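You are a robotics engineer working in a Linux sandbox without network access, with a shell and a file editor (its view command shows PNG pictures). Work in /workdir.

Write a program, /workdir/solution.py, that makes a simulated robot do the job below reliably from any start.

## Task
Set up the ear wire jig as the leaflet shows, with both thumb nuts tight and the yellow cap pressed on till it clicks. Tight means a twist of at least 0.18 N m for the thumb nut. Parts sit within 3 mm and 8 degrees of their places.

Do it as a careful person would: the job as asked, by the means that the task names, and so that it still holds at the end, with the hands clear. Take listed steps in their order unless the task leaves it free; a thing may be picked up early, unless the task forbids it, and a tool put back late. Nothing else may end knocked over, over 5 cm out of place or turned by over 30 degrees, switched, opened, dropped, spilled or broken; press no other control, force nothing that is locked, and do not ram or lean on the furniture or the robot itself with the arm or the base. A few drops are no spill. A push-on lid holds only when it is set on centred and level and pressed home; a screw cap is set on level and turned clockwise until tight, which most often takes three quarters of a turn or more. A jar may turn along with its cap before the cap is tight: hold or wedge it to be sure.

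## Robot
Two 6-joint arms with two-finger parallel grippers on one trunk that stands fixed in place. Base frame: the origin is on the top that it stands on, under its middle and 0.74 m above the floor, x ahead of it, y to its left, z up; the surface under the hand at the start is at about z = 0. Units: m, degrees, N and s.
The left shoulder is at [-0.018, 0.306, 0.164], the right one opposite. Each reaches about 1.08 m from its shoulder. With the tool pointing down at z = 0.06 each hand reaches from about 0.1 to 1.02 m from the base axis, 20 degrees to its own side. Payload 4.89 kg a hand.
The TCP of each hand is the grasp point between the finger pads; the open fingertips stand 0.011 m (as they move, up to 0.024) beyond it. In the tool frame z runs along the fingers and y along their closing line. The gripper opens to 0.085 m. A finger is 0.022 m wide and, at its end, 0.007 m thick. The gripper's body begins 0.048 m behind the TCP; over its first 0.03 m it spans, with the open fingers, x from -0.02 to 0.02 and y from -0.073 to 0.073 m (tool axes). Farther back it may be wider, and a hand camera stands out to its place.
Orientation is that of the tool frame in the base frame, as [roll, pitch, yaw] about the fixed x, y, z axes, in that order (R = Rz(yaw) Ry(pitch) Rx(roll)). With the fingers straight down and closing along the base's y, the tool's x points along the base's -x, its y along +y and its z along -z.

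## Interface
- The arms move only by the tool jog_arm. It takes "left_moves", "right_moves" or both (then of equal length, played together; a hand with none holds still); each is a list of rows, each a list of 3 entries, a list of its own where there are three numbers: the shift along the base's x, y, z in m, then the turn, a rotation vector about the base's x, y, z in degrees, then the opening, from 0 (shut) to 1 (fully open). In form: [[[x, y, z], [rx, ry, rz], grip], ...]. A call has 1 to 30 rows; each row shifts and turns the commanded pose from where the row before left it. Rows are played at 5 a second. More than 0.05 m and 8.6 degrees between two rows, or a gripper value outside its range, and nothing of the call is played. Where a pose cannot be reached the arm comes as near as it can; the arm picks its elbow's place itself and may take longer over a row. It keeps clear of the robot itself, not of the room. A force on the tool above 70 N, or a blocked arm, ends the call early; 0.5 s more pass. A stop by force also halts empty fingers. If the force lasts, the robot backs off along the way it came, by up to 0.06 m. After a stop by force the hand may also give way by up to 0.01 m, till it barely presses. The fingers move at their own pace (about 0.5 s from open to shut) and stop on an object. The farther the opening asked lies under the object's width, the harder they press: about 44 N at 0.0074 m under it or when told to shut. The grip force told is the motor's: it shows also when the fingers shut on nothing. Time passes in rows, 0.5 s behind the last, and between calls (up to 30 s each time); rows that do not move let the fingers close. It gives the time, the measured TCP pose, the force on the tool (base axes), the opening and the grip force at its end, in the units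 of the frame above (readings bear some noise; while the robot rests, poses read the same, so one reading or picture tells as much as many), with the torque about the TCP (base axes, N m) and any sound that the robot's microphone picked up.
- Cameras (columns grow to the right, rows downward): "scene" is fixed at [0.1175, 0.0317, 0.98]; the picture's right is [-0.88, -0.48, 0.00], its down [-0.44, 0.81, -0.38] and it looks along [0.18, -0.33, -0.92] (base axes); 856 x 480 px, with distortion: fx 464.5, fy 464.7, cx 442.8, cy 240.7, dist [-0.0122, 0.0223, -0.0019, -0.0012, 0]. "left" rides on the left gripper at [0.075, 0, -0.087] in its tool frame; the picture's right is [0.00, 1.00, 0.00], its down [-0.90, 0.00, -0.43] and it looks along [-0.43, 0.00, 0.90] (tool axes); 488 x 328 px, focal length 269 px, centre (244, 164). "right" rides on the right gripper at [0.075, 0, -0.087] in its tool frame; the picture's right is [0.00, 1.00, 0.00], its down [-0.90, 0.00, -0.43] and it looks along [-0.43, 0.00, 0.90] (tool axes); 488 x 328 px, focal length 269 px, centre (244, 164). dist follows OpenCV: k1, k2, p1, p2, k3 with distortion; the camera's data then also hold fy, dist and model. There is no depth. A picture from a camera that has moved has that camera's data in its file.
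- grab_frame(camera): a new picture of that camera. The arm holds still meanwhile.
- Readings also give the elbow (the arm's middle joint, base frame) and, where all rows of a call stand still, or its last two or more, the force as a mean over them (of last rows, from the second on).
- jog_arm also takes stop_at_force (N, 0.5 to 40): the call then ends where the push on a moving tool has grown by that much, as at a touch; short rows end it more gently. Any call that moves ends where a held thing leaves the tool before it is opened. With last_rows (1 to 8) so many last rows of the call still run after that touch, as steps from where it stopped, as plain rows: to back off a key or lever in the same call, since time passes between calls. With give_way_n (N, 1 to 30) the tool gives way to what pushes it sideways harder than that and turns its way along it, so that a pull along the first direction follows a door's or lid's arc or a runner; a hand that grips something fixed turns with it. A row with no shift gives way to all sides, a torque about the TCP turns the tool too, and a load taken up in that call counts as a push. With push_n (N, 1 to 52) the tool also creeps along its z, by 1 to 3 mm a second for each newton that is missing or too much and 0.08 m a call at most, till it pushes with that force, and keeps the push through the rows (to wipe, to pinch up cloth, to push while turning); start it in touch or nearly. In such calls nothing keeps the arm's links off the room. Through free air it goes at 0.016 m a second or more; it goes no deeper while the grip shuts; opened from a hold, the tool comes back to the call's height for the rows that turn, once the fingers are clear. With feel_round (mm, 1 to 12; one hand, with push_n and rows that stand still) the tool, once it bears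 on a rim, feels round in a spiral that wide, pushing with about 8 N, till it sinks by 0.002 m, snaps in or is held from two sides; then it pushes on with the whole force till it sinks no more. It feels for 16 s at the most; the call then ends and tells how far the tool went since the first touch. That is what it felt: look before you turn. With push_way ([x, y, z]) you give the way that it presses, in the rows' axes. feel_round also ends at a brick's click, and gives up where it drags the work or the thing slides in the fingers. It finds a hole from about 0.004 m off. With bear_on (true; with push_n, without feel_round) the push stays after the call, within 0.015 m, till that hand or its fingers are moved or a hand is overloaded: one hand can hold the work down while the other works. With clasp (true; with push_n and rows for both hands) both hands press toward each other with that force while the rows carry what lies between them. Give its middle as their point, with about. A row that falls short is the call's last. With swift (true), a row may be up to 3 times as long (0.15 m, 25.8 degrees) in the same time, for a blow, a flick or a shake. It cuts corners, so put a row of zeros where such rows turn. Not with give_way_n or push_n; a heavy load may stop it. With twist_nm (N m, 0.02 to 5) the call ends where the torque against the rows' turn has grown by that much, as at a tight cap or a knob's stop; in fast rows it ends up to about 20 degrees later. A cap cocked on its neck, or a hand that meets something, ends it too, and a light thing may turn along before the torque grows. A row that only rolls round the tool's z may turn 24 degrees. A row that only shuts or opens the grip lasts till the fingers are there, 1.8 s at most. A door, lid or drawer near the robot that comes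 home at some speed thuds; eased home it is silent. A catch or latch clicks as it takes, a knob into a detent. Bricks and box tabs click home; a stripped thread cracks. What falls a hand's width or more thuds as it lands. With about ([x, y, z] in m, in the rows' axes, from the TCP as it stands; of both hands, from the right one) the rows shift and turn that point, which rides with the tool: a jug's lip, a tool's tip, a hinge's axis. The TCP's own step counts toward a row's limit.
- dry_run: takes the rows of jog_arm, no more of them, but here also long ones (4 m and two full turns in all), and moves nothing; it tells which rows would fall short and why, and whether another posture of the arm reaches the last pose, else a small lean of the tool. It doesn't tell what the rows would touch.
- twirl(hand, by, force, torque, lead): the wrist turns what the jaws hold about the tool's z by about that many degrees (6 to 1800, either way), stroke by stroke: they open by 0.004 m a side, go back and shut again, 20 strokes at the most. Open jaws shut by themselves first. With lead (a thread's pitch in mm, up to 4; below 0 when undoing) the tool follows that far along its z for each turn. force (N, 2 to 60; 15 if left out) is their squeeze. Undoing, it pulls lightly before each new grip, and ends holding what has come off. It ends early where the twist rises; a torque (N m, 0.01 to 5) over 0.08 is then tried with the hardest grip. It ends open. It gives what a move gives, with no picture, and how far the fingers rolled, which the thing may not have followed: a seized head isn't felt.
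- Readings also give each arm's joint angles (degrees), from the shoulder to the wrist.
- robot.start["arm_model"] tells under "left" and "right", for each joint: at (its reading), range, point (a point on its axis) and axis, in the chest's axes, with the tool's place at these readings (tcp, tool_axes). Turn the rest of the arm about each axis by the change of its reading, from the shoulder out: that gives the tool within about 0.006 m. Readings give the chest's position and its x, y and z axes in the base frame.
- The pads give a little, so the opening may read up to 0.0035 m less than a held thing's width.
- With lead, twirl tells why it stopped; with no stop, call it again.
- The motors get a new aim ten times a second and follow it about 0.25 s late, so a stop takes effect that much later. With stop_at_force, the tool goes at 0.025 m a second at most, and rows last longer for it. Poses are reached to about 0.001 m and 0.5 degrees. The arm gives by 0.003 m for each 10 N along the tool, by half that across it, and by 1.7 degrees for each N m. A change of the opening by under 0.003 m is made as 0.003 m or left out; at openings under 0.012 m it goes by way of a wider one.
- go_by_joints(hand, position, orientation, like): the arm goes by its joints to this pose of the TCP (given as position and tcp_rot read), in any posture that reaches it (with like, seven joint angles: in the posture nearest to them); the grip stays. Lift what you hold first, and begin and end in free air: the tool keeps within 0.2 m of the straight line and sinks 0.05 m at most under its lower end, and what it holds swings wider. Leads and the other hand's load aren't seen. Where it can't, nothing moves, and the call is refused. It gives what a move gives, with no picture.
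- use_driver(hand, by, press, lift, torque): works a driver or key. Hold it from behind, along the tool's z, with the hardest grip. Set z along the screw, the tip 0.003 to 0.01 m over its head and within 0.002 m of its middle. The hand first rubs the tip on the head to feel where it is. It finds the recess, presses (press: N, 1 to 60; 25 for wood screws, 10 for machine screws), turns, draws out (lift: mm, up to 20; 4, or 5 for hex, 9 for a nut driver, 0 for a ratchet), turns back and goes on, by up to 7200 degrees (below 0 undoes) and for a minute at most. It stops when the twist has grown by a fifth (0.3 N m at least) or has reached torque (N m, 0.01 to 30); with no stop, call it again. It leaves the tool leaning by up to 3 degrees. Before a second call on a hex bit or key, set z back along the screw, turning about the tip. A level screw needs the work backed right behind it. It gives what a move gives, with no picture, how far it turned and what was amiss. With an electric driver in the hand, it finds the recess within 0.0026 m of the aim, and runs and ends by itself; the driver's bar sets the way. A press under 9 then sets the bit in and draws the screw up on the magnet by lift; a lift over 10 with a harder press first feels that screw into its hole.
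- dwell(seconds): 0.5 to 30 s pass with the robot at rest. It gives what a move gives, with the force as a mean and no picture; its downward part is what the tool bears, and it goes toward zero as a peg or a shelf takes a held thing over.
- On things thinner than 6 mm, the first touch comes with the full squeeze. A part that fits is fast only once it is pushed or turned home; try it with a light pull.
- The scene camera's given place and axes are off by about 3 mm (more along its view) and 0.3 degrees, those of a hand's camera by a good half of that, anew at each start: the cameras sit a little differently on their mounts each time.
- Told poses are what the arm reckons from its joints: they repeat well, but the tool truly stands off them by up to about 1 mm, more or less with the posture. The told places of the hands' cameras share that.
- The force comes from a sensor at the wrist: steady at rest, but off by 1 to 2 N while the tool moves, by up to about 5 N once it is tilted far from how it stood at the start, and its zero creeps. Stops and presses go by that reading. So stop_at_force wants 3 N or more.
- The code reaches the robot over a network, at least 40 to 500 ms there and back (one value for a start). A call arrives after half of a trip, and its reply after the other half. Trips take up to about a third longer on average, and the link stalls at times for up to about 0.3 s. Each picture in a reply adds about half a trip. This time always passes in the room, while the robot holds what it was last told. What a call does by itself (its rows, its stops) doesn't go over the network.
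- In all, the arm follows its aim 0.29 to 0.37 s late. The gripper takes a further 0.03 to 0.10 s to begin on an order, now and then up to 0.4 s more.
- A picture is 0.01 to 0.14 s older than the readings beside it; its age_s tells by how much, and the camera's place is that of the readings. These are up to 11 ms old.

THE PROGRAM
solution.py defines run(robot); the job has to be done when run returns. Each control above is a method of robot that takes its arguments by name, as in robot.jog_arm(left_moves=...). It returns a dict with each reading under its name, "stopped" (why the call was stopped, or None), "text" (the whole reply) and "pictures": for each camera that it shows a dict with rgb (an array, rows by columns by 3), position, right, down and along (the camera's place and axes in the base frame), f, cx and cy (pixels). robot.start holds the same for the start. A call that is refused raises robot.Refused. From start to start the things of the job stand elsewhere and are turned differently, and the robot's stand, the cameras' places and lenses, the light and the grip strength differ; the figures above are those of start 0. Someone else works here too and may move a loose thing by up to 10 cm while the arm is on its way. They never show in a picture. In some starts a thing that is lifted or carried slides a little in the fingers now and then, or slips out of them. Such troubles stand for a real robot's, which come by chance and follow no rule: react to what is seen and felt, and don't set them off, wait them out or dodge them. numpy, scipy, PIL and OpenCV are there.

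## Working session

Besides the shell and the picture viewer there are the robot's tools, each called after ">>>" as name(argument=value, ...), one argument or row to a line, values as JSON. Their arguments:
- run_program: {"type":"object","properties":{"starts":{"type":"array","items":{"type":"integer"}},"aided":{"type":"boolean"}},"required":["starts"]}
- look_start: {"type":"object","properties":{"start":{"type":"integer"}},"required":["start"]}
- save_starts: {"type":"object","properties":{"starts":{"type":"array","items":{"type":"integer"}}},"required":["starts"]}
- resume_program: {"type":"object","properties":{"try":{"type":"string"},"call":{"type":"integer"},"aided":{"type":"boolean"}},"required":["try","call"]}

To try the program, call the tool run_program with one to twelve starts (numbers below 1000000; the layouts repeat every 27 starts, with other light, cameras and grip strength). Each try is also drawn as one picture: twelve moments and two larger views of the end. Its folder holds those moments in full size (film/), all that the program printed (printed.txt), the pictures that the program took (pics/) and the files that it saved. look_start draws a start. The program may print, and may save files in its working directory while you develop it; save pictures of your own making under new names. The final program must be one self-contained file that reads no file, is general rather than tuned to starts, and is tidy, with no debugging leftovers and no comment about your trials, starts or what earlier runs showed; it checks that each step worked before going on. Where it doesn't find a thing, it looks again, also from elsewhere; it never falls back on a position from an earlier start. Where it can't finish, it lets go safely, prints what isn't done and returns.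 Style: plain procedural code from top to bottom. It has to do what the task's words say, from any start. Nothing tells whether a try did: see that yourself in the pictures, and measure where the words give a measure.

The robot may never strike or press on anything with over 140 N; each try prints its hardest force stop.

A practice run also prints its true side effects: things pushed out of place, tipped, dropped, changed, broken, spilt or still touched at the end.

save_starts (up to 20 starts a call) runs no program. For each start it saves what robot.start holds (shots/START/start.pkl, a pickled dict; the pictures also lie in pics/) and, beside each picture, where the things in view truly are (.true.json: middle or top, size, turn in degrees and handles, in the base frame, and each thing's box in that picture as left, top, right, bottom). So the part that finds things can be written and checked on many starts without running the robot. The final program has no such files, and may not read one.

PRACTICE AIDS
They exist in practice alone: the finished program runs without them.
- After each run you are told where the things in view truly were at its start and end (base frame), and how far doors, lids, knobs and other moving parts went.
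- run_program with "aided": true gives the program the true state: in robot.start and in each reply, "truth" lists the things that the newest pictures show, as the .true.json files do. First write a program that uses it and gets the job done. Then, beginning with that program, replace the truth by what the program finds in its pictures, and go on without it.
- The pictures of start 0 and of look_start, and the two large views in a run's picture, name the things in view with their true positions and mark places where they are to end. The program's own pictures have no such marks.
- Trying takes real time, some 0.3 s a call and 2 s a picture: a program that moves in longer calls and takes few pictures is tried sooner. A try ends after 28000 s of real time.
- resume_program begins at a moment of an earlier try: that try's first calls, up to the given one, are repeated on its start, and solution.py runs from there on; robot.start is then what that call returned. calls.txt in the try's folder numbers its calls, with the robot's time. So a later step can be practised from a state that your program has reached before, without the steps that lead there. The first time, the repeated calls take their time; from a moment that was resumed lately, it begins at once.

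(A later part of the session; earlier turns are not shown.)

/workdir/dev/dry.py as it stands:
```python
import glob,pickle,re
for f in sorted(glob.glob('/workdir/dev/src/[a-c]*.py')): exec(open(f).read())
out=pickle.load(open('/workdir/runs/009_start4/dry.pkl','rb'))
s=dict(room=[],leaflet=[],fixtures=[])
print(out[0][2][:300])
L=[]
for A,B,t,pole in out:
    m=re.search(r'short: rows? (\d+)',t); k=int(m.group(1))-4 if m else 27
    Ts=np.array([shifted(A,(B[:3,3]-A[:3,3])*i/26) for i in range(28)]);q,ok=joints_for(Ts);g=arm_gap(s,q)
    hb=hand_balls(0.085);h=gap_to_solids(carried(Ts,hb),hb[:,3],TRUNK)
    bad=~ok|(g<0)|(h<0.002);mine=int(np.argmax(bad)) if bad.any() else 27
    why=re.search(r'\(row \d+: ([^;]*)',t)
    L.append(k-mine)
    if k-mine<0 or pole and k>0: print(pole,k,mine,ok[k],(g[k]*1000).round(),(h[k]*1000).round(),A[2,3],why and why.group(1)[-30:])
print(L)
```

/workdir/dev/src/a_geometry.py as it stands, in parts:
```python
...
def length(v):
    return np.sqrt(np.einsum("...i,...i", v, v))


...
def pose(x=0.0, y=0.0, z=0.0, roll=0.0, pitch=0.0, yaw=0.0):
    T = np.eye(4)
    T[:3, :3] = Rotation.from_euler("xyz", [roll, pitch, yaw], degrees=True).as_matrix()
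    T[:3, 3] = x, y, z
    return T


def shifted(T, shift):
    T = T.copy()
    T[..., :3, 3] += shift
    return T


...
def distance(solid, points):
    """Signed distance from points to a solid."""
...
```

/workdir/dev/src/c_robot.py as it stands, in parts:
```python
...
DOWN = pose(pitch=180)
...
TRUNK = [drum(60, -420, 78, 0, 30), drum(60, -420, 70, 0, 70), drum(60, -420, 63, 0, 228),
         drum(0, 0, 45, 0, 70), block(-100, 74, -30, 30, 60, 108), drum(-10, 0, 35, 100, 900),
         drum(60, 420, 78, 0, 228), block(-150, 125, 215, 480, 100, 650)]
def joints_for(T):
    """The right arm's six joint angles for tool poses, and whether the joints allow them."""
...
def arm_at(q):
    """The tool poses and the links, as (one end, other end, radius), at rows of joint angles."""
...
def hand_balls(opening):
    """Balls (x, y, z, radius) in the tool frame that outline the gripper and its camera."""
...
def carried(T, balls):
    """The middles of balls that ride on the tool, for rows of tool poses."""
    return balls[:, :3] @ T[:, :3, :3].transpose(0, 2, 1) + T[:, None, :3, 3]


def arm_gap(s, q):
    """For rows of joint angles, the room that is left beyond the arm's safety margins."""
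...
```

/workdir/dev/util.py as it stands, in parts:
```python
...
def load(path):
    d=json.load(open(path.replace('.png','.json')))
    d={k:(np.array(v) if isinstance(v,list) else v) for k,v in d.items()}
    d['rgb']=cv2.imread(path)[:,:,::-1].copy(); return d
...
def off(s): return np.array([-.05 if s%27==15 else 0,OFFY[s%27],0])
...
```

View /workdir/start0/pics/000_scene.png

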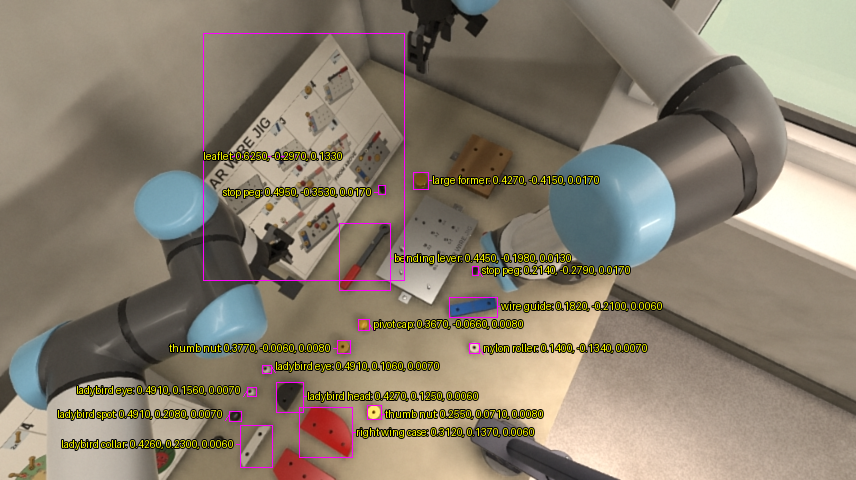

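>>> run_program(
  starts=[4],
)

```text
start 4: the program ran to its end; ended at 31 s after 132 calls; force stops 0; side effects: none; picture: runs/010_start4/film.png
truly, at the start (base frame, m): large former middle [0.097, -0.696, 0.017], turned -119.0 degrees; small former middle [0.463, -0.469, 0.017], turned -93.0 degrees; stop peg middle [0.367, -0.719, 0.006], turned 0.0 degrees; stop peg middle [0.43, -0.583, 0.006], turned 89.0 degrees; wire guide middle [0.326, -0.359, 0.006], turned -138.0 degrees; bending lever middle [0.163, -0.594, 0.013], turned -88.0 degrees; nylon roller middle [0.48, -0.558, 0.007], turned 76.0 degrees; thumb nut middle [0.219, -0.281, 0.008], turned -149.0 degrees; pivot cap middle [0.195, -0.213, 0.008], turned -140.0 degrees; ladybird collar middle [0.426, -0.07, 0.006], turned -90.0 degrees; left wing case middle [0.312, -0.067, 0.006], turned -90.0 degrees; ladybird spot middle [0.491, -0.04, 0.007], turned 90.0 degrees; ladybird spot middle [0.491, -0.092, 0.007], turned 90.0 degrees; right wing case middle [0.312, -0.163, 0.006], turned -90.0 degrees; ladybird head middle [0.427, -0.175, 0.006], turned -90.0 degrees; ladybird eye middle [0.491, -0.144, 0.007], turned 90.0 degrees
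truly, at the end (base frame, m): large former middle [0.097, -0.696, 0.017], turned -119.0 degrees; small former middle [0.463, -0.469, 0.017], turned -93.0 degrees; stop peg middle [0.367, -0.719, 0.006], turned 0.0 degrees; stop peg middle [0.43, -0.583, 0.006], turned 89.0 degrees; wire guide middle [0.326, -0.359, 0.006], turned -138.0 degrees; bending lever middle [0.163, -0.594, 0.013], turned -88.0 degrees; nylon roller middle [0.48, -0.558, 0.007], turned 76.0 degrees; thumb nut middle [0.219, -0.281, 0.008], turned -149.0 degrees; pivot cap middle [0.195, -0.213, 0.008], turned -140.0 degrees; ladybird head middle [0.427, -0.175, 0.006], turned -90.0 degrees; ladybird eye middle [0.491, -0.194, 0.007], turned 90.0 degrees; right wing case middle [0.312, -0.163, 0.006], turned -90.0 degrees; ladybird eye middle [0.491, -0.144, 0.007], turned 90.0 degrees; ladybird spot middle [0.491, -0.092, 0.007], turned 90.0 degrees; ladybird collar middle [0.426, -0.07, 0.006], turned -90.0 degrees; left wing case middle [0.312, -0.067, 0.006], turned -90.0 degrees
```

```bash
cd /workdir && sed -i 's/009_start4/010_start4/' dev/dry.py && python dev/dry.py
```

```text
right hand would fall short: row 23, 24, 25, 26, 27, 28, 29, 30 (row 23: the arm would meet the robot's body; short by 0.004 m and 0.0 degrees; no clear posture reaches the last pose from here)
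False 7 8 True 2.0 30.0 0.08 rm would meet the robot's body
False 15 16 True 4.0 30.0 0.03 rm would meet the robot's body
False 22 23 True 5.0 12.0 0.03 rm would meet the robot's body
False 15 17 True 15.0 30.0 0.2 rm would meet the robot's body
False 21 22 True 3.0 3.0 0.2 rm would meet the robot's body
False 14 15 True 5.0 30.0 0.2 rm would meet the robot's body
False 14 15 True 1.0 30.0 0.2 rm would meet the robot's body
False 16 17 True 1.0 30.0 0.2 rm would meet the robot's body
False 22 24 True 15.0 21.0 0.03 rm would meet the robot's body
False 0 1 True 9.0 30.0 0.03 rm would meet the robot's body
False 17 18 True 1.0 30.0 0.2 rm would meet the robot's body
False 17 18 True 2.0 30.0 0.03 rm would meet the robot's body
False 17 18 True 0.0 30.0 0.08 rm would meet the robot's body
False 16 17 True 9.0 30.0 0.2 rm would meet the robot's body
False 21 23 True 11.0 20.0 0.08 rm would meet the robot's body
False 17 18 True 15.0 30.0 0.2 rm would meet the robot's body
False 10 11 True 12.0 30.0 0.08 rm would meet the robot's body
False 17 18 True 4.0 30.0 0.03 rm would meet the robot's body
False 17 18 True 6.0 30.0 0.08 rm would meet the robot's body
False 20 22 True 15.0 20.0 0.03 rm would meet the robot's body
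False 16 17 True 9.0 30.0 0.2 rm would meet the robot's body
False 16 17 True 6.0 30.0 0.03 rm would meet the robot's body
False 12 13 True 0.0 30.0 0.03 rm would meet the robot's body
False 20 22 True 15.0 14.0 0.03 rm would meet the robot's body
False 8 9 True 8.0 30.0 0.08 rm would meet the robot's body
False 22 23 True 7.0 9.0 0.2 rm would meet the robot's body
False 13 14 True 1.0 30.0 0.08 rm would meet the robot's body
False 4 5 True 3.0 30.0 0.03 rm would meet the robot's body
False 20 23 True 15.0 21.0 0.03 rm would meet the robot's body
False 20 22 True 11.0 14.0 0.03 rm would meet the robot's body
False 6 8 True 15.0 30.0 0.2 rm would meet the robot's body
False 6 9 True 15.0 30.0 0.2 rm would meet the robot's body
False 21 23 True 15.0 23.0 0.03 rm would meet the robot's body
False 16 17 True 5.0 30.0 0.08 rm would meet the robot's body
False 6 8 True 12.0 30.0 0.2 rm would meet the robot's body
True 24 17 True -20.0 -31.0 0.08 rm would meet the robot's body
True 20 12 True 1.0 -17.0 0.03 rm would meet the robot's body
True 18 15 True -9.0 -15.0 0.08 rm would meet the robot's body
True 0 9 True 15.0 30.0 0.2 e arm would meet the other arm
True 21 14 True -31.0 -23.0 0.08 rm would meet the robot's body
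True 27 15 True -81.0 -41.0 0.2 None
True 22 18 True -38.0 -20.0 0.08 rm would meet the robot's body
True 14 11 True -25.0 -29.0 0.08 rm would meet the robot's body
True 27 21 True -45.0 -45.0 0.2 None
True 23 13 True -56.0 -36.0 0.2 rm would meet the robot's body
True 18 11 True -1.0 -23.0 0.08 rm would meet the robot's body
True 11 5 True -2.0 -36.0 0.03 rm would meet the robot's body
True 16 12 True 15.0 -28.0 0.03 rm would meet the robot's body
True 19 15 True -17.0 -24.0 0.03 rm would meet the robot's body
True 18 13 True 15.0 -24.0 0.08 rm would meet the robot's body
True 27 24 True 15.0 -14.0 0.2 None
True 22 16 True -21.0 -35.0 0.2 rm would meet the robot's body
True 16 13 True 15.0 -20.0 0.03 rm would meet the robot's body
True 0 4 True 15.0 24.0 0.2 e arm would meet the other arm
True 24 14 True -55.0 -37.0 0.2 rm would meet the robot's body
True 21 20 True 10.0 -10.0 0.03 rm would meet the robot's body
True 18 12 True -27.0 -21.0 0.08 rm would meet the robot's body
True 21 15 True -39.0 -33.0 0.2 rm would meet the robot's body
True 18 12 True -1.0 -23.0 0.08 rm would meet the robot's body
True 24 20 True -17.0 -26.0 0.2 rm would meet the robot's body
True 17 14 True 15.0 -17.0 0.03 rm would meet the robot's body
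True 19 11 True -75.0 -37.0 0.08 rm would meet the robot's body
[1, 0, 0, 0, 0, -1, 0, 0, -1, -1, 0, -2, -1, 0, 0, 0, 1, 0, 0, 0, -1, 0, 0, 0, -1, -1, 0, -2, -1, -1, 0, -1, 0, -1, -1, 0, 1, -2, -1, 0, 0, 0, 1, 0, -1, 0, 0, 0, 0, 0, -1, 0, 1, 0, 0, 0, -1, 1, -2, 0, 0, 0, -1, 0, 0, -1, -1, 0, -2, -1, -1, -1, 0, -1, 0, 0, 0, 0, 0, -3, -2, 0, -2, 2, -3, 0, -2, 0, 1, 0, -1, 0, 0, 0, 0, -2, 0, 0, 0, 1, 7, 8, 0, 3, -9, 7, 12, 4, 0, 3, 6, 10, 7, 6, 4, 4, 5, 3, 6, 3, -4, 10, 1, 0, 6, 6, 6, 4, 3, 8]
```

```bash
cd /workdir; ls runs/005_start19/pics | head -100 | tr '\n' ' '; ls runs/008_start19/pics | grep png | tr '\n' ' '; cat dev/mont.py; cat dev/tab.py; python dev/mont.py dev/m1.png 4 1 $(ls runs/005_start19/pics/*right.png | head -16)
```

```text
000_left.json 000_left.png 000_right.json 000_right.png 000_scene.json 000_scene.png 005_left.json 005_left.png 007_left.json 007_left.png 008_right.json 008_right.png 011_right.json 011_right.png 014_left.json 014_left.png 030_right.json 030_right.png 033_right.json 033_right.png 037_right.json 037_right.png 040_right.json 040_right.png 044_right.json 044_right.png 047_right.json 047_right.png 051_right.json 051_right.png 055_right.json 055_right.png 059_right.json 059_right.png 062_right.json 062_right.png 066_right.json 066_right.png 069_right.json 069_right.png 073_right.json 073_right.png 076_right.json 076_right.png 080_right.json 080_right.png 084_right.json 084_right.png 087_right.json 087_right.png 091_right.json 091_right.png 094_right.json 094_right.png 098_right.json 098_right.png 102_right.json 102_right.png 105_right.json 105_right.png 109_right.json 109_right.png 112_right.json 112_right.png 116_right.json 116_right.png 119_right.json 119_right.png 123_right.json 123_right.png 126_right.json 126_right.png 130_right.json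 130_right.png 133_right.json 133_right.png 137_right.json 137_right.png 140_right.json 140_right.png 144_right.json 144_right.png 000_left.png 000_right.png 000_scene.png 014_right.png 028_right.png 030_right.png 033_right.png 036_right.png 039_right.png 048_right.png 050_right.png 053_right.png 056_right.png 059_right.png 067_right.png 078_right.png 094_right.png 101_right.png import sys,cv2,numpy as np
def mont(files,out,cols,scale=1.0,label=True):
    ims=[]
    for f in files:
        im=cv2.imread(f) if isinstance(f,str) else f
        im=cv2.resize(im,None,fx=scale,fy=scale,interpolation=cv2.INTER_CUBIC if scale>1 else cv2.INTER_AREA)
        if label and isinstance(f,str): cv2.putText(im,f[-30:],(3,12),0,0.4,(0,255,255),1)
        ims.append(im)
    h=max(i.shape[0] for i in ims);w=max(i.shape[1] for i in ims)
    rows=(len(ims)+cols-1)//cols
    M=np.zeros((rows*h,cols*w,3),np.uint8)
    for k,i in enumerate(ims): M[k//cols*h:k//cols*h+i.shape[0],k%cols*w:k%cols*w+i.shape[1]]=i
    cv2.imwrite(out,M)
if __name__=='__main__':
    mont(sys.argv[4:],sys.argv[1],int(sys.argv[2]),float(sys.argv[3]))
import json,pickle,sys
for s in range(27):
    seen={}
    for c in ['scene','left','right']:
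        for t in json.load(open(f'shots/{s}/pics/000_{c}.true.json'))['things']:
            if any(k in t['name'] for k in ['ladybird','wing']): continue
            seen[(t['name'],tuple(t['centre']))]=t
    d=pickle.load(open(f'shots/{s}/start.pkl','rb'))
    print(s,d['left_position'],d['right_position'],d['chest position'],d['arm_model']['right']['point'][0])
    print('   '+'; '.join(f"{k[0]} {k[1][0]:.2f},{k[1][1]:.2f},{k[1][2]*1000:.0f} y{t['yaw']:.0f} t{t['tilt']}" for k,t in sorted(seen.items()) if k[1][1]<0.3))
```

View /workdir/dev/m1.png

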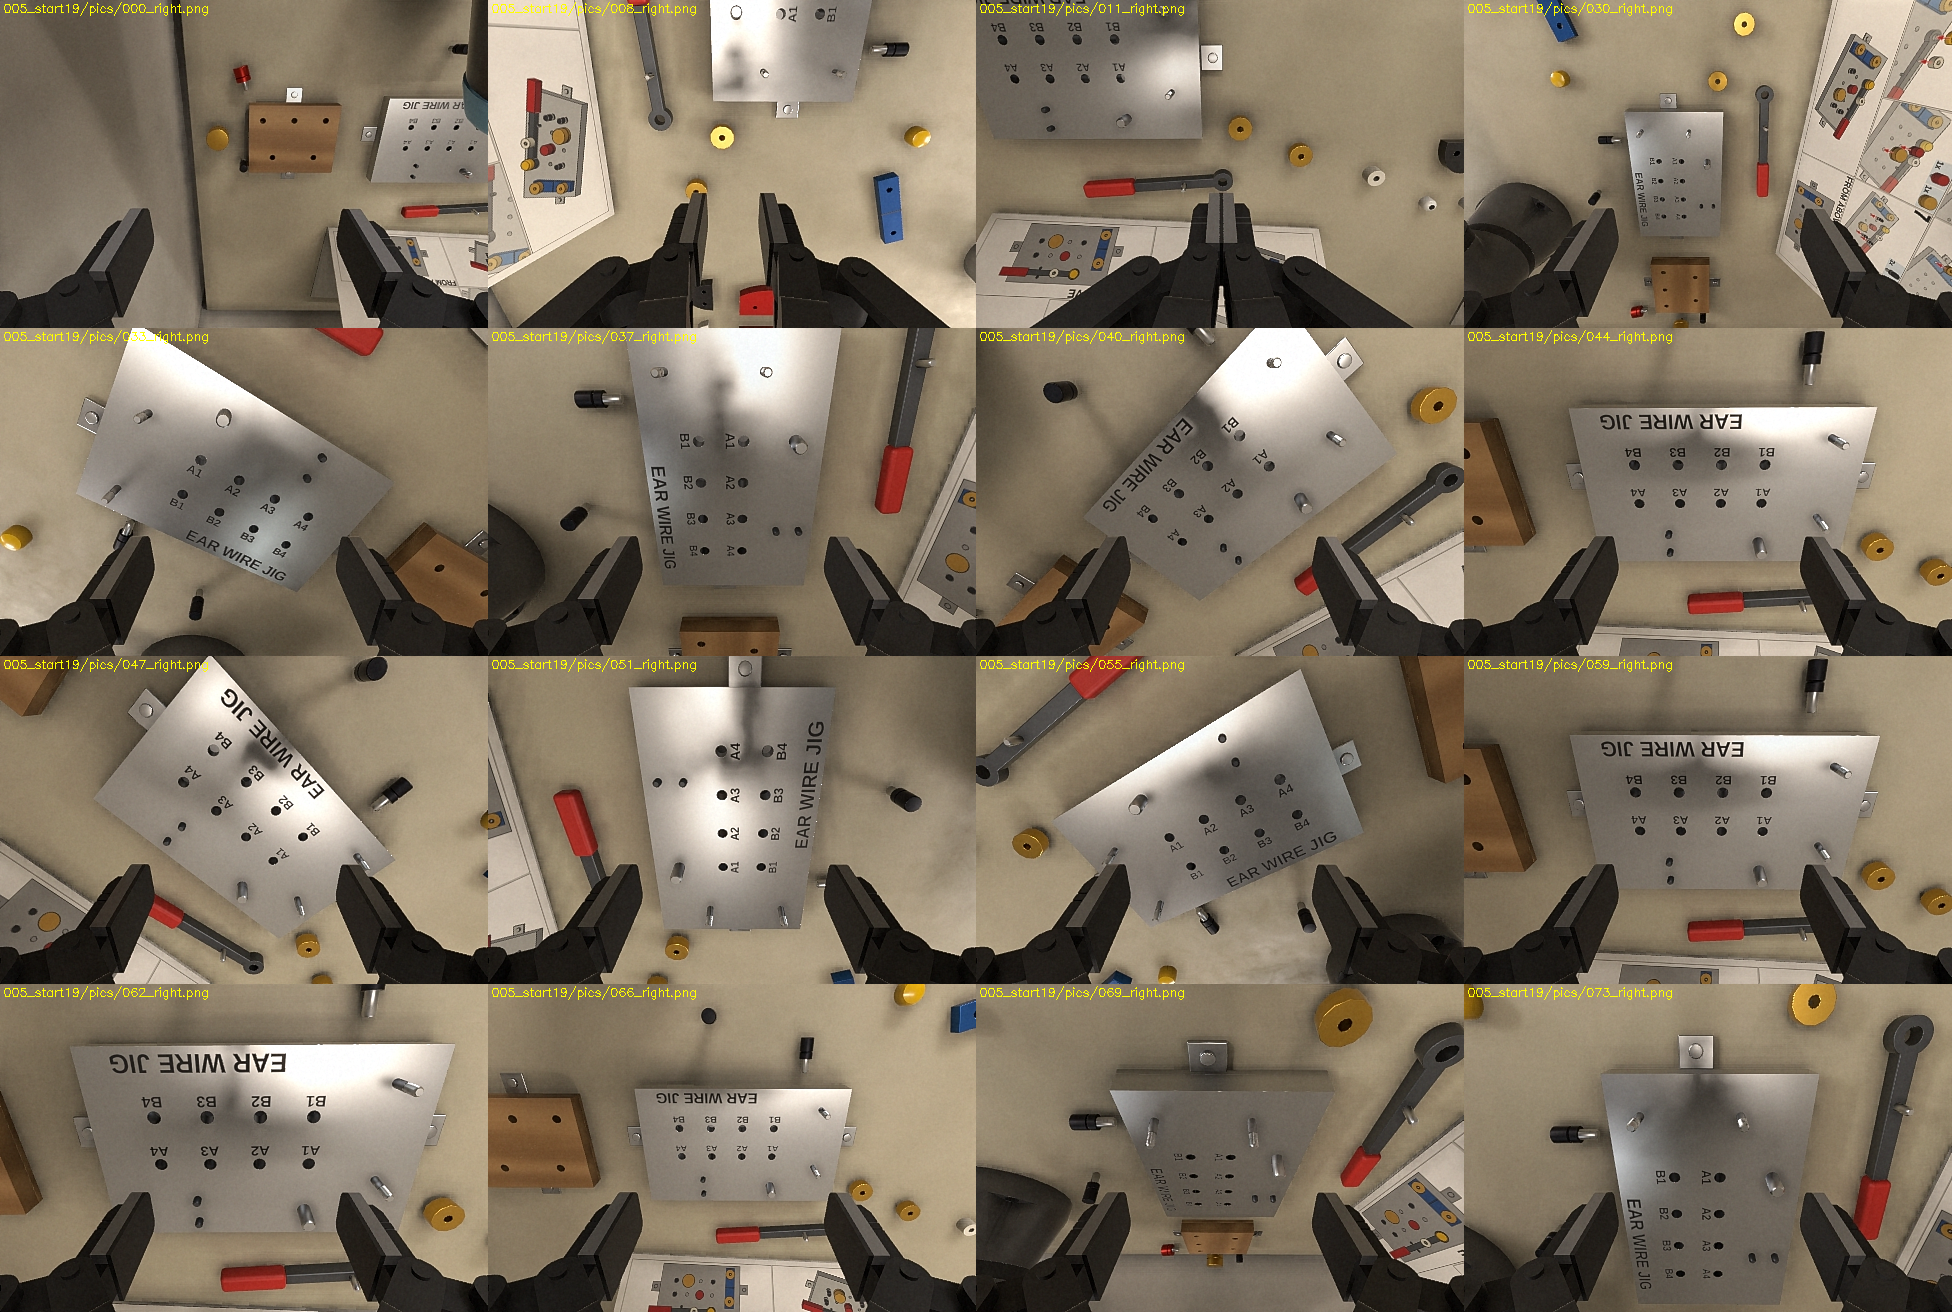

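```bash
cd /workdir && cat > /tmp/t.py <<'E'
import sys; sys.path.insert(0,'dev')
from util import *
for s in range(27):
    d=pickle.load(open(f'shots/{s}/start.pkl','rb'))
    print(s,off(s)[:2],d['left_position'],d['right_position'],d['right_joint angles'][0],'scene',d['pictures']['scene']['position'].round(2))
E
python /tmp/t.py; python dev/mont.py dev/m1.png 4 0.57 $(for s in 1 2 4 5 8 9 11 13 15 18 21 22 25 26 16 20; do echo shots/$s/pics/000_scene.png; done)
```

```text
0 [0 0] [0.4738, -0.0252, 0.257] [0.4508, -0.5362, 0.3034] -35.8 scene [0.12 0.03 0.98]
1 [ 0.   -0.05] [0.561, -0.0037, 0.3325] [0.2478, -0.6422, 0.2998] -77.3 scene [0.04 0.52 0.32]
2 [ 0.  -0.3] [0.3852, -0.0554, 0.2972] [0.2084, -0.9153, 0.2935] -88.4 scene [ 0.08 -0.44  1.11]
3 [0 0] [0.4693, -0.0738, 0.2727] [0.4387, -0.6027, 0.2633] -44.3 scene [ 0.12 -0.22  1.02]
4 [ 0.  -0.3] [0.3839, -0.0573, 0.3176] [0.3505, -0.8884, 0.2567] -72.2 scene [-0.09 -0.55  1.45]
5 [0 0] [0.4673, -0.0834, 0.3458] [0.3768, -0.474, 0.3425] -34.3 scene [-0.01  0.19  0.89]
6 [0 0] [0.3878, -0.0288, 0.3505] [0.317, -0.4629, 0.2643] -40.4 scene [-0.15  0.2   0.85]
7 [0 0] [0.4747, -0.0188, 0.2992] [0.4248, -0.4809, 0.2667] -30.8 scene [ 0.03 -0.    0.97]
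8 [ 0.  -0.1] [0.5572, -0.0654, 0.3085] [0.1627, -0.676, 0.2928] -97.2 scene [-0.1  -0.03  0.85]
9 [ 0.  -0.3] [0.5538, -0.0896, 0.2738] [0.2005, -0.8129, 0.2862] -89.1 scene [-0.13 -0.06  0.85]
10 [ 0.  -0.2] [0.5603, -0.0098, 0.3439] [0.2048, -0.7909, 0.2906] -88.4 scene [-0.13  0.29  0.65]
11 [ 0.  -0.2] [0.5611, -0.0164, 0.338] [0.2051, -0.7965, 0.3992] -88.5 scene [-0.03  0.36  1.22]
12 [0 0] [0.4723, -0.0481, 0.2653] [0.3659, -0.5344, 0.3167] -44.7 scene [0.03 0.19 0.84]
13 [ 0.   -0.15] [0.3879, -0.0227, 0.3483] [0.3095, -0.7725, 0.3484] -72.8 scene [-0.11 -0.04  0.85]
14 [0 0] [0.4713, -0.0543, 0.2557] [0.4374, -0.4886, 0.2967] -30.8 scene [-0.6   0.56  0.8 ]
15 [-0.05 -0.1 ] [0.4747, -0.0171, 0.2918] [0.173, -0.6866, 0.3097] -94.7 scene [-0.1  -0.04  0.85]
16 [0 0] [0.4713, -0.0608, 0.2897] [0.4873, -0.5288, 0.2813] -32.0 scene [-0.09  0.37  1.14]
17 [ 0.  -0.2] [0.5511, -0.1025, 0.259] [0.2048, -0.7927, 0.3123] -88.4 scene [ 0.11 -0.67  1.05]
18 [ 0.  -0.3] [0.3884, -0.0025, 0.3473] [0.2073, -0.9228, 0.3318] -88.5 scene [-0.18  0.43  1.07]
19 [ 0.   -0.05] [0.5614, -0.0065, 0.3261] [0.2574, -0.6492, 0.323] -75.6 scene [0.12 0.47 0.47]
20 [0 0] [0.4676, -0.0851, 0.3381] [0.3401, -0.4476, 0.2918] -34.0 scene [-0.18  0.19  0.85]
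21 [ 0.  -0.2] [0.4732, -0.0403, 0.2616] [0.4183, -0.431, 0.2796] -23.8 scene [-0.08  0.44  1.12]
22 [ 0.   -0.35] [0.4739, -0.0239, 0.2862] [0.2069, -0.9233, 0.3504] -88.6 scene [-0.14 -0.06  0.84]
23 [ 0.   -0.05] [0.4718, -0.0548, 0.267] [0.138, -0.6567, 0.3706] -104.3 scene [-0.67  0.49  0.55]
24 [0 0] [0.3868, -0.0337, 0.345] [0.4432, -0.51, 0.262] -33.2 scene [-0.18  0.25  0.75]
25 [ 0.  -0.2] [0.4698, -0.0687, 0.2629] [0.2044, -0.7937, 0.3158] -88.4 scene [-0.13 -0.05  0.84]
26 [0 0] [0.473, -0.0455, 0.2904] [0.4306, -0.5473, 0.3533] -39.0 scene [-0.21  0.32  1.16]
```

View /workdir/dev/m1.png

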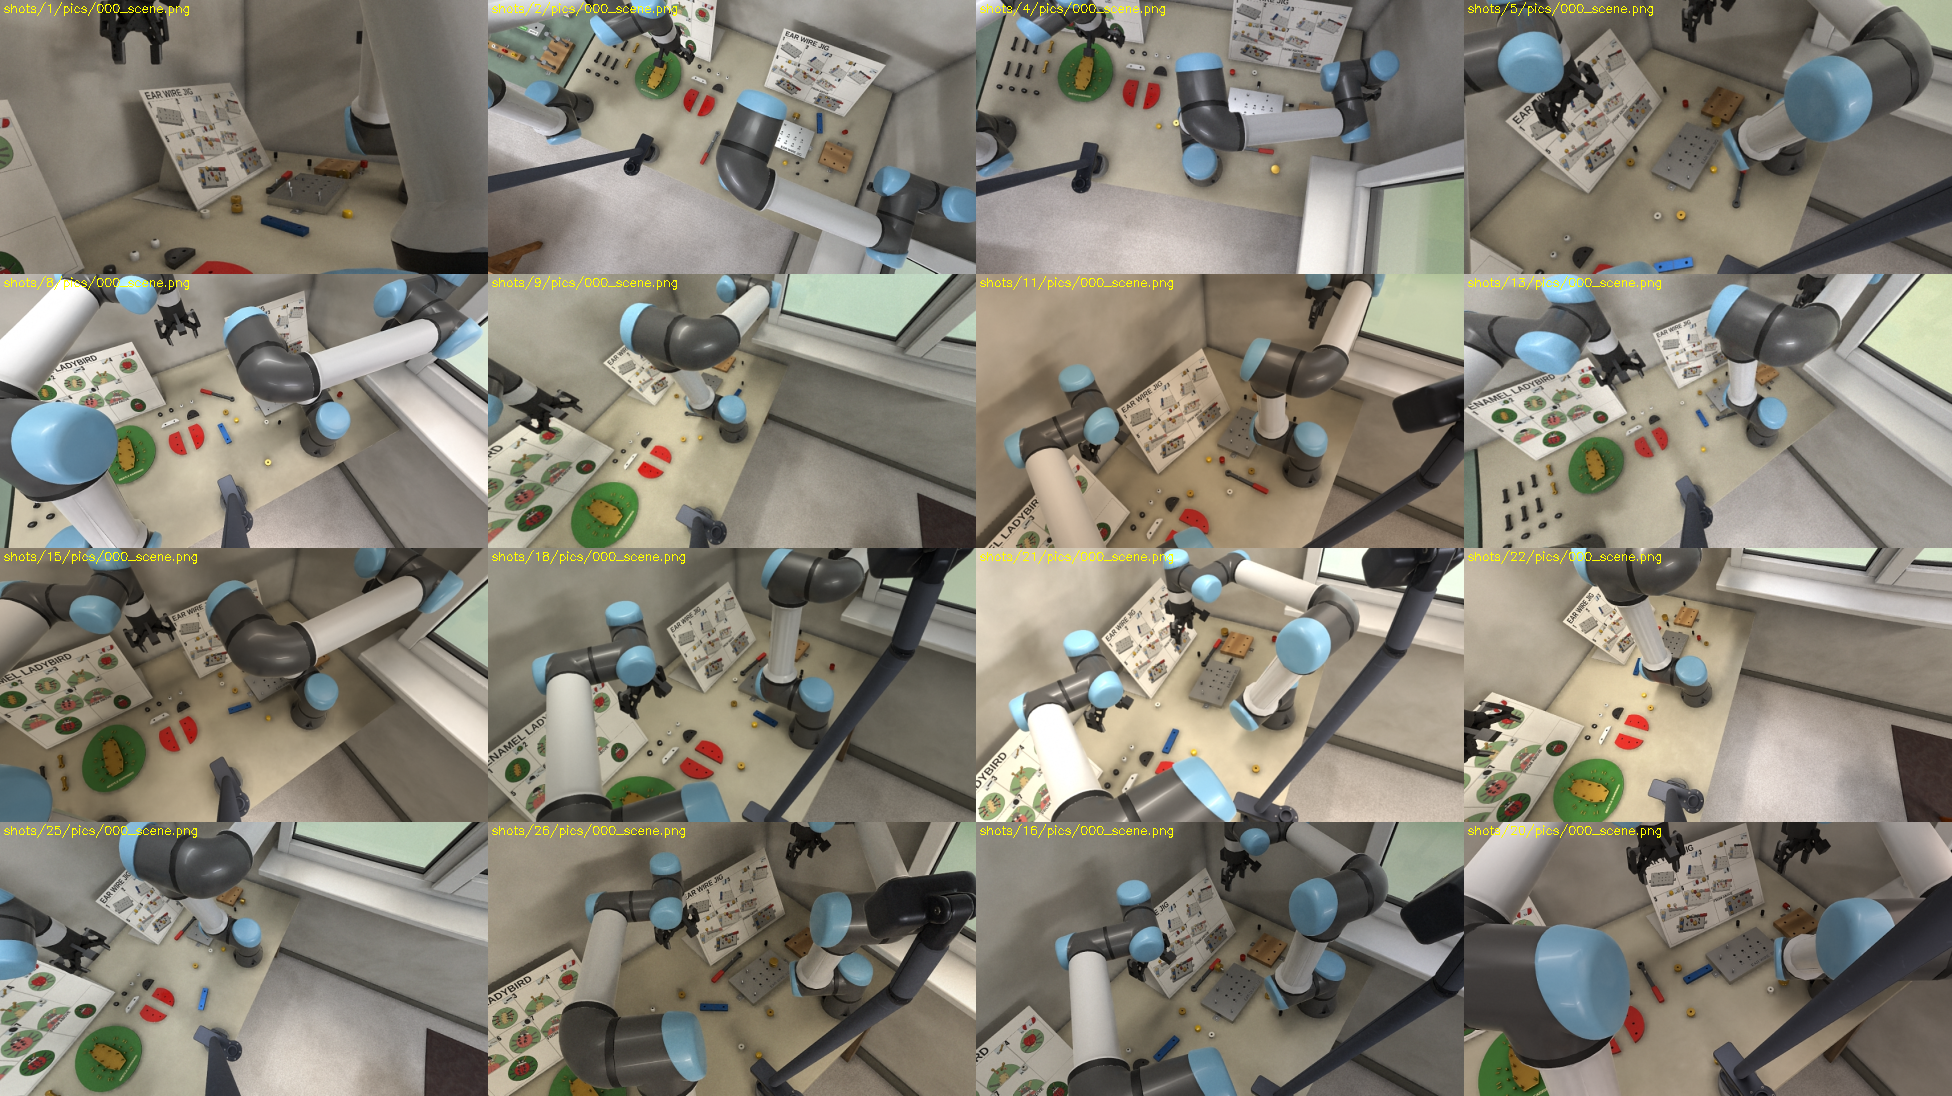

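```bash
cd /workdir && cat > /tmp/t.py <<'E'
import glob,pickle,re
for f in sorted(glob.glob('/workdir/dev/src/[a-c]*.py')): exec(open(f).read())
out=pickle.load(open('/workdir/runs/010_start4/dry.pkl','rb'))
def seg(points,a,b):
    o=points-a;sp=b-a;t=np.clip(o@sp/(sp@sp),0,1);return length(o-t[:,None]*sp)
rows=[]
for A,B,t,pole in out[:100]:
    m=re.search(r'short: rows? (\d+)',t); k=int(m.group(1))-4 if m else 27
    sh=re.search(r'short by ([\d.]+) m',t)
    if not m or k<1: continue
    T=shifted(A,(B[:3,3]-A[:3,3])*(k-0.5)/26)
    q,ok=joints_for(T[None]);_,links=arm_at(q)
    hb=hand_balls(0.085);H=carried(T[None],hb)[0]
    groups={'w1':(np.linspace(links[4][0][0],links[4][1][0],9),.044),'w2':(np.linspace(links[5][0][0],links[5][1][0],9),.043),'w3':(np.linspace(links[6][0][0],links[6][1][0],9),.042),'cam':(H[-2:-1],.021),'fing':(H[hb[:,2]>-0.08],hb[hb[:,2]>-0.08,3]),'body':(H[:-2][hb[:-2,2]<=-0.08],hb[:-2][hb[:-2,2]<=-0.08,3])}
    d={}
    for g,(P,r) in groups.items():
        d[g+'-sh']=(seg(P,links[0][0][0],links[0][1][0])-r).min()-.06
        d[g+'-up']=(seg(P,links[1][0][0],links[1][1][0])-r).min()-.05
        d[g+'-base']=min((distance(x,P)-r).min() for x in TRUNK[:3])
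    o=sorted(d,key=d.get)[:2]
    rows.append((o[0],round(d[o[0]]*1000),o[1],round(d[o[1]]*1000),round(np.degrees(q[0,2]))))
for g in sorted(set(r[0] for r in rows)): print(g,[r[1] for r in sorted(rows) if r[0]==g], max(r[4] for r in rows if r[0]==g))
s=dict(room=[],leaflet=[],fixtures=[])
for r in (.19,.2,.205,.21,.215,.22,.23,.24,.25):
    T=np.array([pose(0.06+r,-0.42,0.058,yaw=y)@DOWN for y in range(-180,180,20)]);q,ok=joints_for(T)
    print(r,np.degrees(q[0,2]).round(),(arm_gap(s,q)*1000+15).round().astype(int))
E
python /tmp/t.py
```

```text
body-sh [20, 20] 158
cam-sh [0, 6, 7, 8, 9, 10, 10, 11, 12, 13, 14, 16, 17, 18, 19, 19, 23, 26, 46, 51] 160
fing-base [1, 1, 2, 3, 7, 8, 8, 15, 17, 19, 20, 25, 25, 26, 26, 28] 158
fing-sh [9, 11, 15, 17, 19, 19, 19, 19, 19, 20, 20, 21, 22, 22, 23, 23, 23, 25, 25, 25, 27, 27, 29, 29, 43, 44] 157
w1-base [12, 15, 17, 18, 18, 18, 18, 19, 19, 19, 19, 19, 19, 19, 19, 19, 19, 19, 19, 19, 20, 20, 20, 20, 20, 20, 20, 22, 23] 160
w2-sh [23] 161
w2-up [23, 25, 27, 29, 34] 160
0.19 161.0 [ 24   8   2   4  13 -10 -26 -29 -21  -5   8   2   4  13  21  17  16  18]
0.2 160.0 [ 28  23  16  16  25   6 -11 -15  -9   6  23  16  16  25  28  28  28  28]
0.205 160.0 [28 28 22 23 28 14 -4 -9 -3 11 28 22 23 28 28 28 28 28]
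0.21 159.0 [28 28 28 28 28 22  3 -2  3 17 28 28 28 28 28 28 28 28]
0.215 159.0 [28 28 28 28 28 28 10  4  9 22 28 28 28 28 28 28 28 28]
0.22 159.0 [29 29 29 29 29 29 17 11 14 28 29 29 29 29 29 29 29 29]
0.23 158.0 [30 30 30 30 30 30 30 23 26 30 30 30 30 30 30 30 30 30]
0.24 157.0 [30 30 30 30 30 30 30 30 30 30 30 30 30 30 30 30 30 30]
0.25 156.0 [30 30 30 30 30 30 30 30 30 30 30 30 30 30 30 30 30 30]
```

```bash
cd /workdir && python - <<'E'
import pickle
d=pickle.load(open('/workdir/shots/4/start.pkl','rb'))
print(d['arm_model']['right'])
E
cat runs/008_start19/calls.txt | cut -c1-220 | sed -n '1,110p'
```

```text
{'at': [-72.25, 7.09, 0.0, 95.77, 102.91, 90.02, -72.21], 'range': [[-170.0, 170.0], [-95.0, 112.0], [0.0, 0.0], [2.0, 164.0], [-66.0, 273.0], [-170.0, 170.0], [-175.0, 175.0]], 'point': [[0.06, -0.42, 0.0], [0.1914, -0.3779, 0.0], [0.1914, -0.3779, 0.0], [0.0827, -0.4679, 0.4218], [0.1992, -0.8318, 0.3345], [0.3201, -0.7931, 0.3345], [0.3506, -0.8884, 0.2345]], 'axis': [[0.0, 0.0, 1.0], [0.9524, 0.3049, 0.0], [0.0, 0.0, 0.0], [0.9524, 0.3049, 0.0], [-0.9524, -0.3049, 0.0], [-0.3049, 0.9524, -0.0007], [-0.0001, -0.0008, -1.0]], 'slides': [False, False, False, False, False, False, False], 'tcp': [0.3506, -0.8885, 0.0925], 'tool_axes': [[-1.0, 0.0006, 0.0001], [0.0006, 1.0, -0.0008], [-0.0001, -0.0008, -1.0]]}
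1 2.6 s jog_arm
2 4.7 s jog_arm
3 7.1 s jog_arm
4 8.6 s jog_arm
5 11.2 s jog_arm
6 13.2 s jog_arm
7 15.2 s jog_arm
8 16.4 s jog_arm
9 19.1 s jog_arm
10 20.1 s jog_arm
11 20.3 s grab_frame
12 23.9 s jog_arm
13 29.8 s jog_arm
14 31.1 s jog_arm
15 32.3 s jog_arm
16 33.8 s jog_arm
17 35.6 s jog_arm
18 37.5 s jog_arm
19 38.8 s jog_arm
20 40.0 s jog_arm
21 41.1 s jog_arm
22 41.3 s grab_frame
23 43.8 s jog_arm
24 44.0 s grab_frame
25 73.7 s twirl
26 73.9 s grab_frame
27 139.6 s twirl
28 139.8 s grab_frame
29 207.9 s twirl
30 208.1 s grab_frame
31 209.4 s jog_arm
32 211.1 s jog_arm
33 212.9 s jog_arm
34 214.9 s jog_arm
35 216.1 s jog_arm
36 218.0 s jog_arm
37 219.0 s jog_arm
38 219.2 s grab_frame
39 221.8 s jog_arm
40 221.9 s grab_frame
41 251.5 s twirl
42 251.6 s grab_frame
43 317.3 s twirl
44 317.5 s grab_frame
45 386.6 s twirl
46 386.8 s grab_frame
47 388.1 s jog_arm
48 392.0 s jog_arm
49 393.8 s jog_arm
50 395.1 s jog_arm
51 396.3 s jog_arm
52 398.0 s jog_arm
53 399.0 s jog_arm
54 399.2 s grab_frame
55 404.1 s jog_arm
56 405.4 s jog_arm
57 406.6 s jog_arm
58 409.9 s jog_arm
59 411.7 s jog_arm
60 412.9 s jog_arm
61 414.2 s jog_arm
62 416.2 s jog_arm
63 417.3 s jog_arm
64 417.5 s grab_frame
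65 420.3 s jog_arm
66 422.4 s jog_arm
67 424.4 s jog_arm
68 426.5 s jog_arm
69 427.7 s jog_arm
70 428.8 s jog_arm
71 430.0 s jog_arm
72 431.2 s jog_arm
73 433.7 s jog_arm
74 435.6 s jog_arm
75 437.0 s jog_arm
76 438.2 s jog_arm
77 441.6 s jog_arm
78 442.6 s jog_arm
79 442.8 s grab_frame
80 445.0 s jog_arm
81 462.4 s jog_arm
82 464.1 s jog_arm
83 465.4 s jog_arm
84 468.6 s jog_arm
85 468.8 s grab_frame
```

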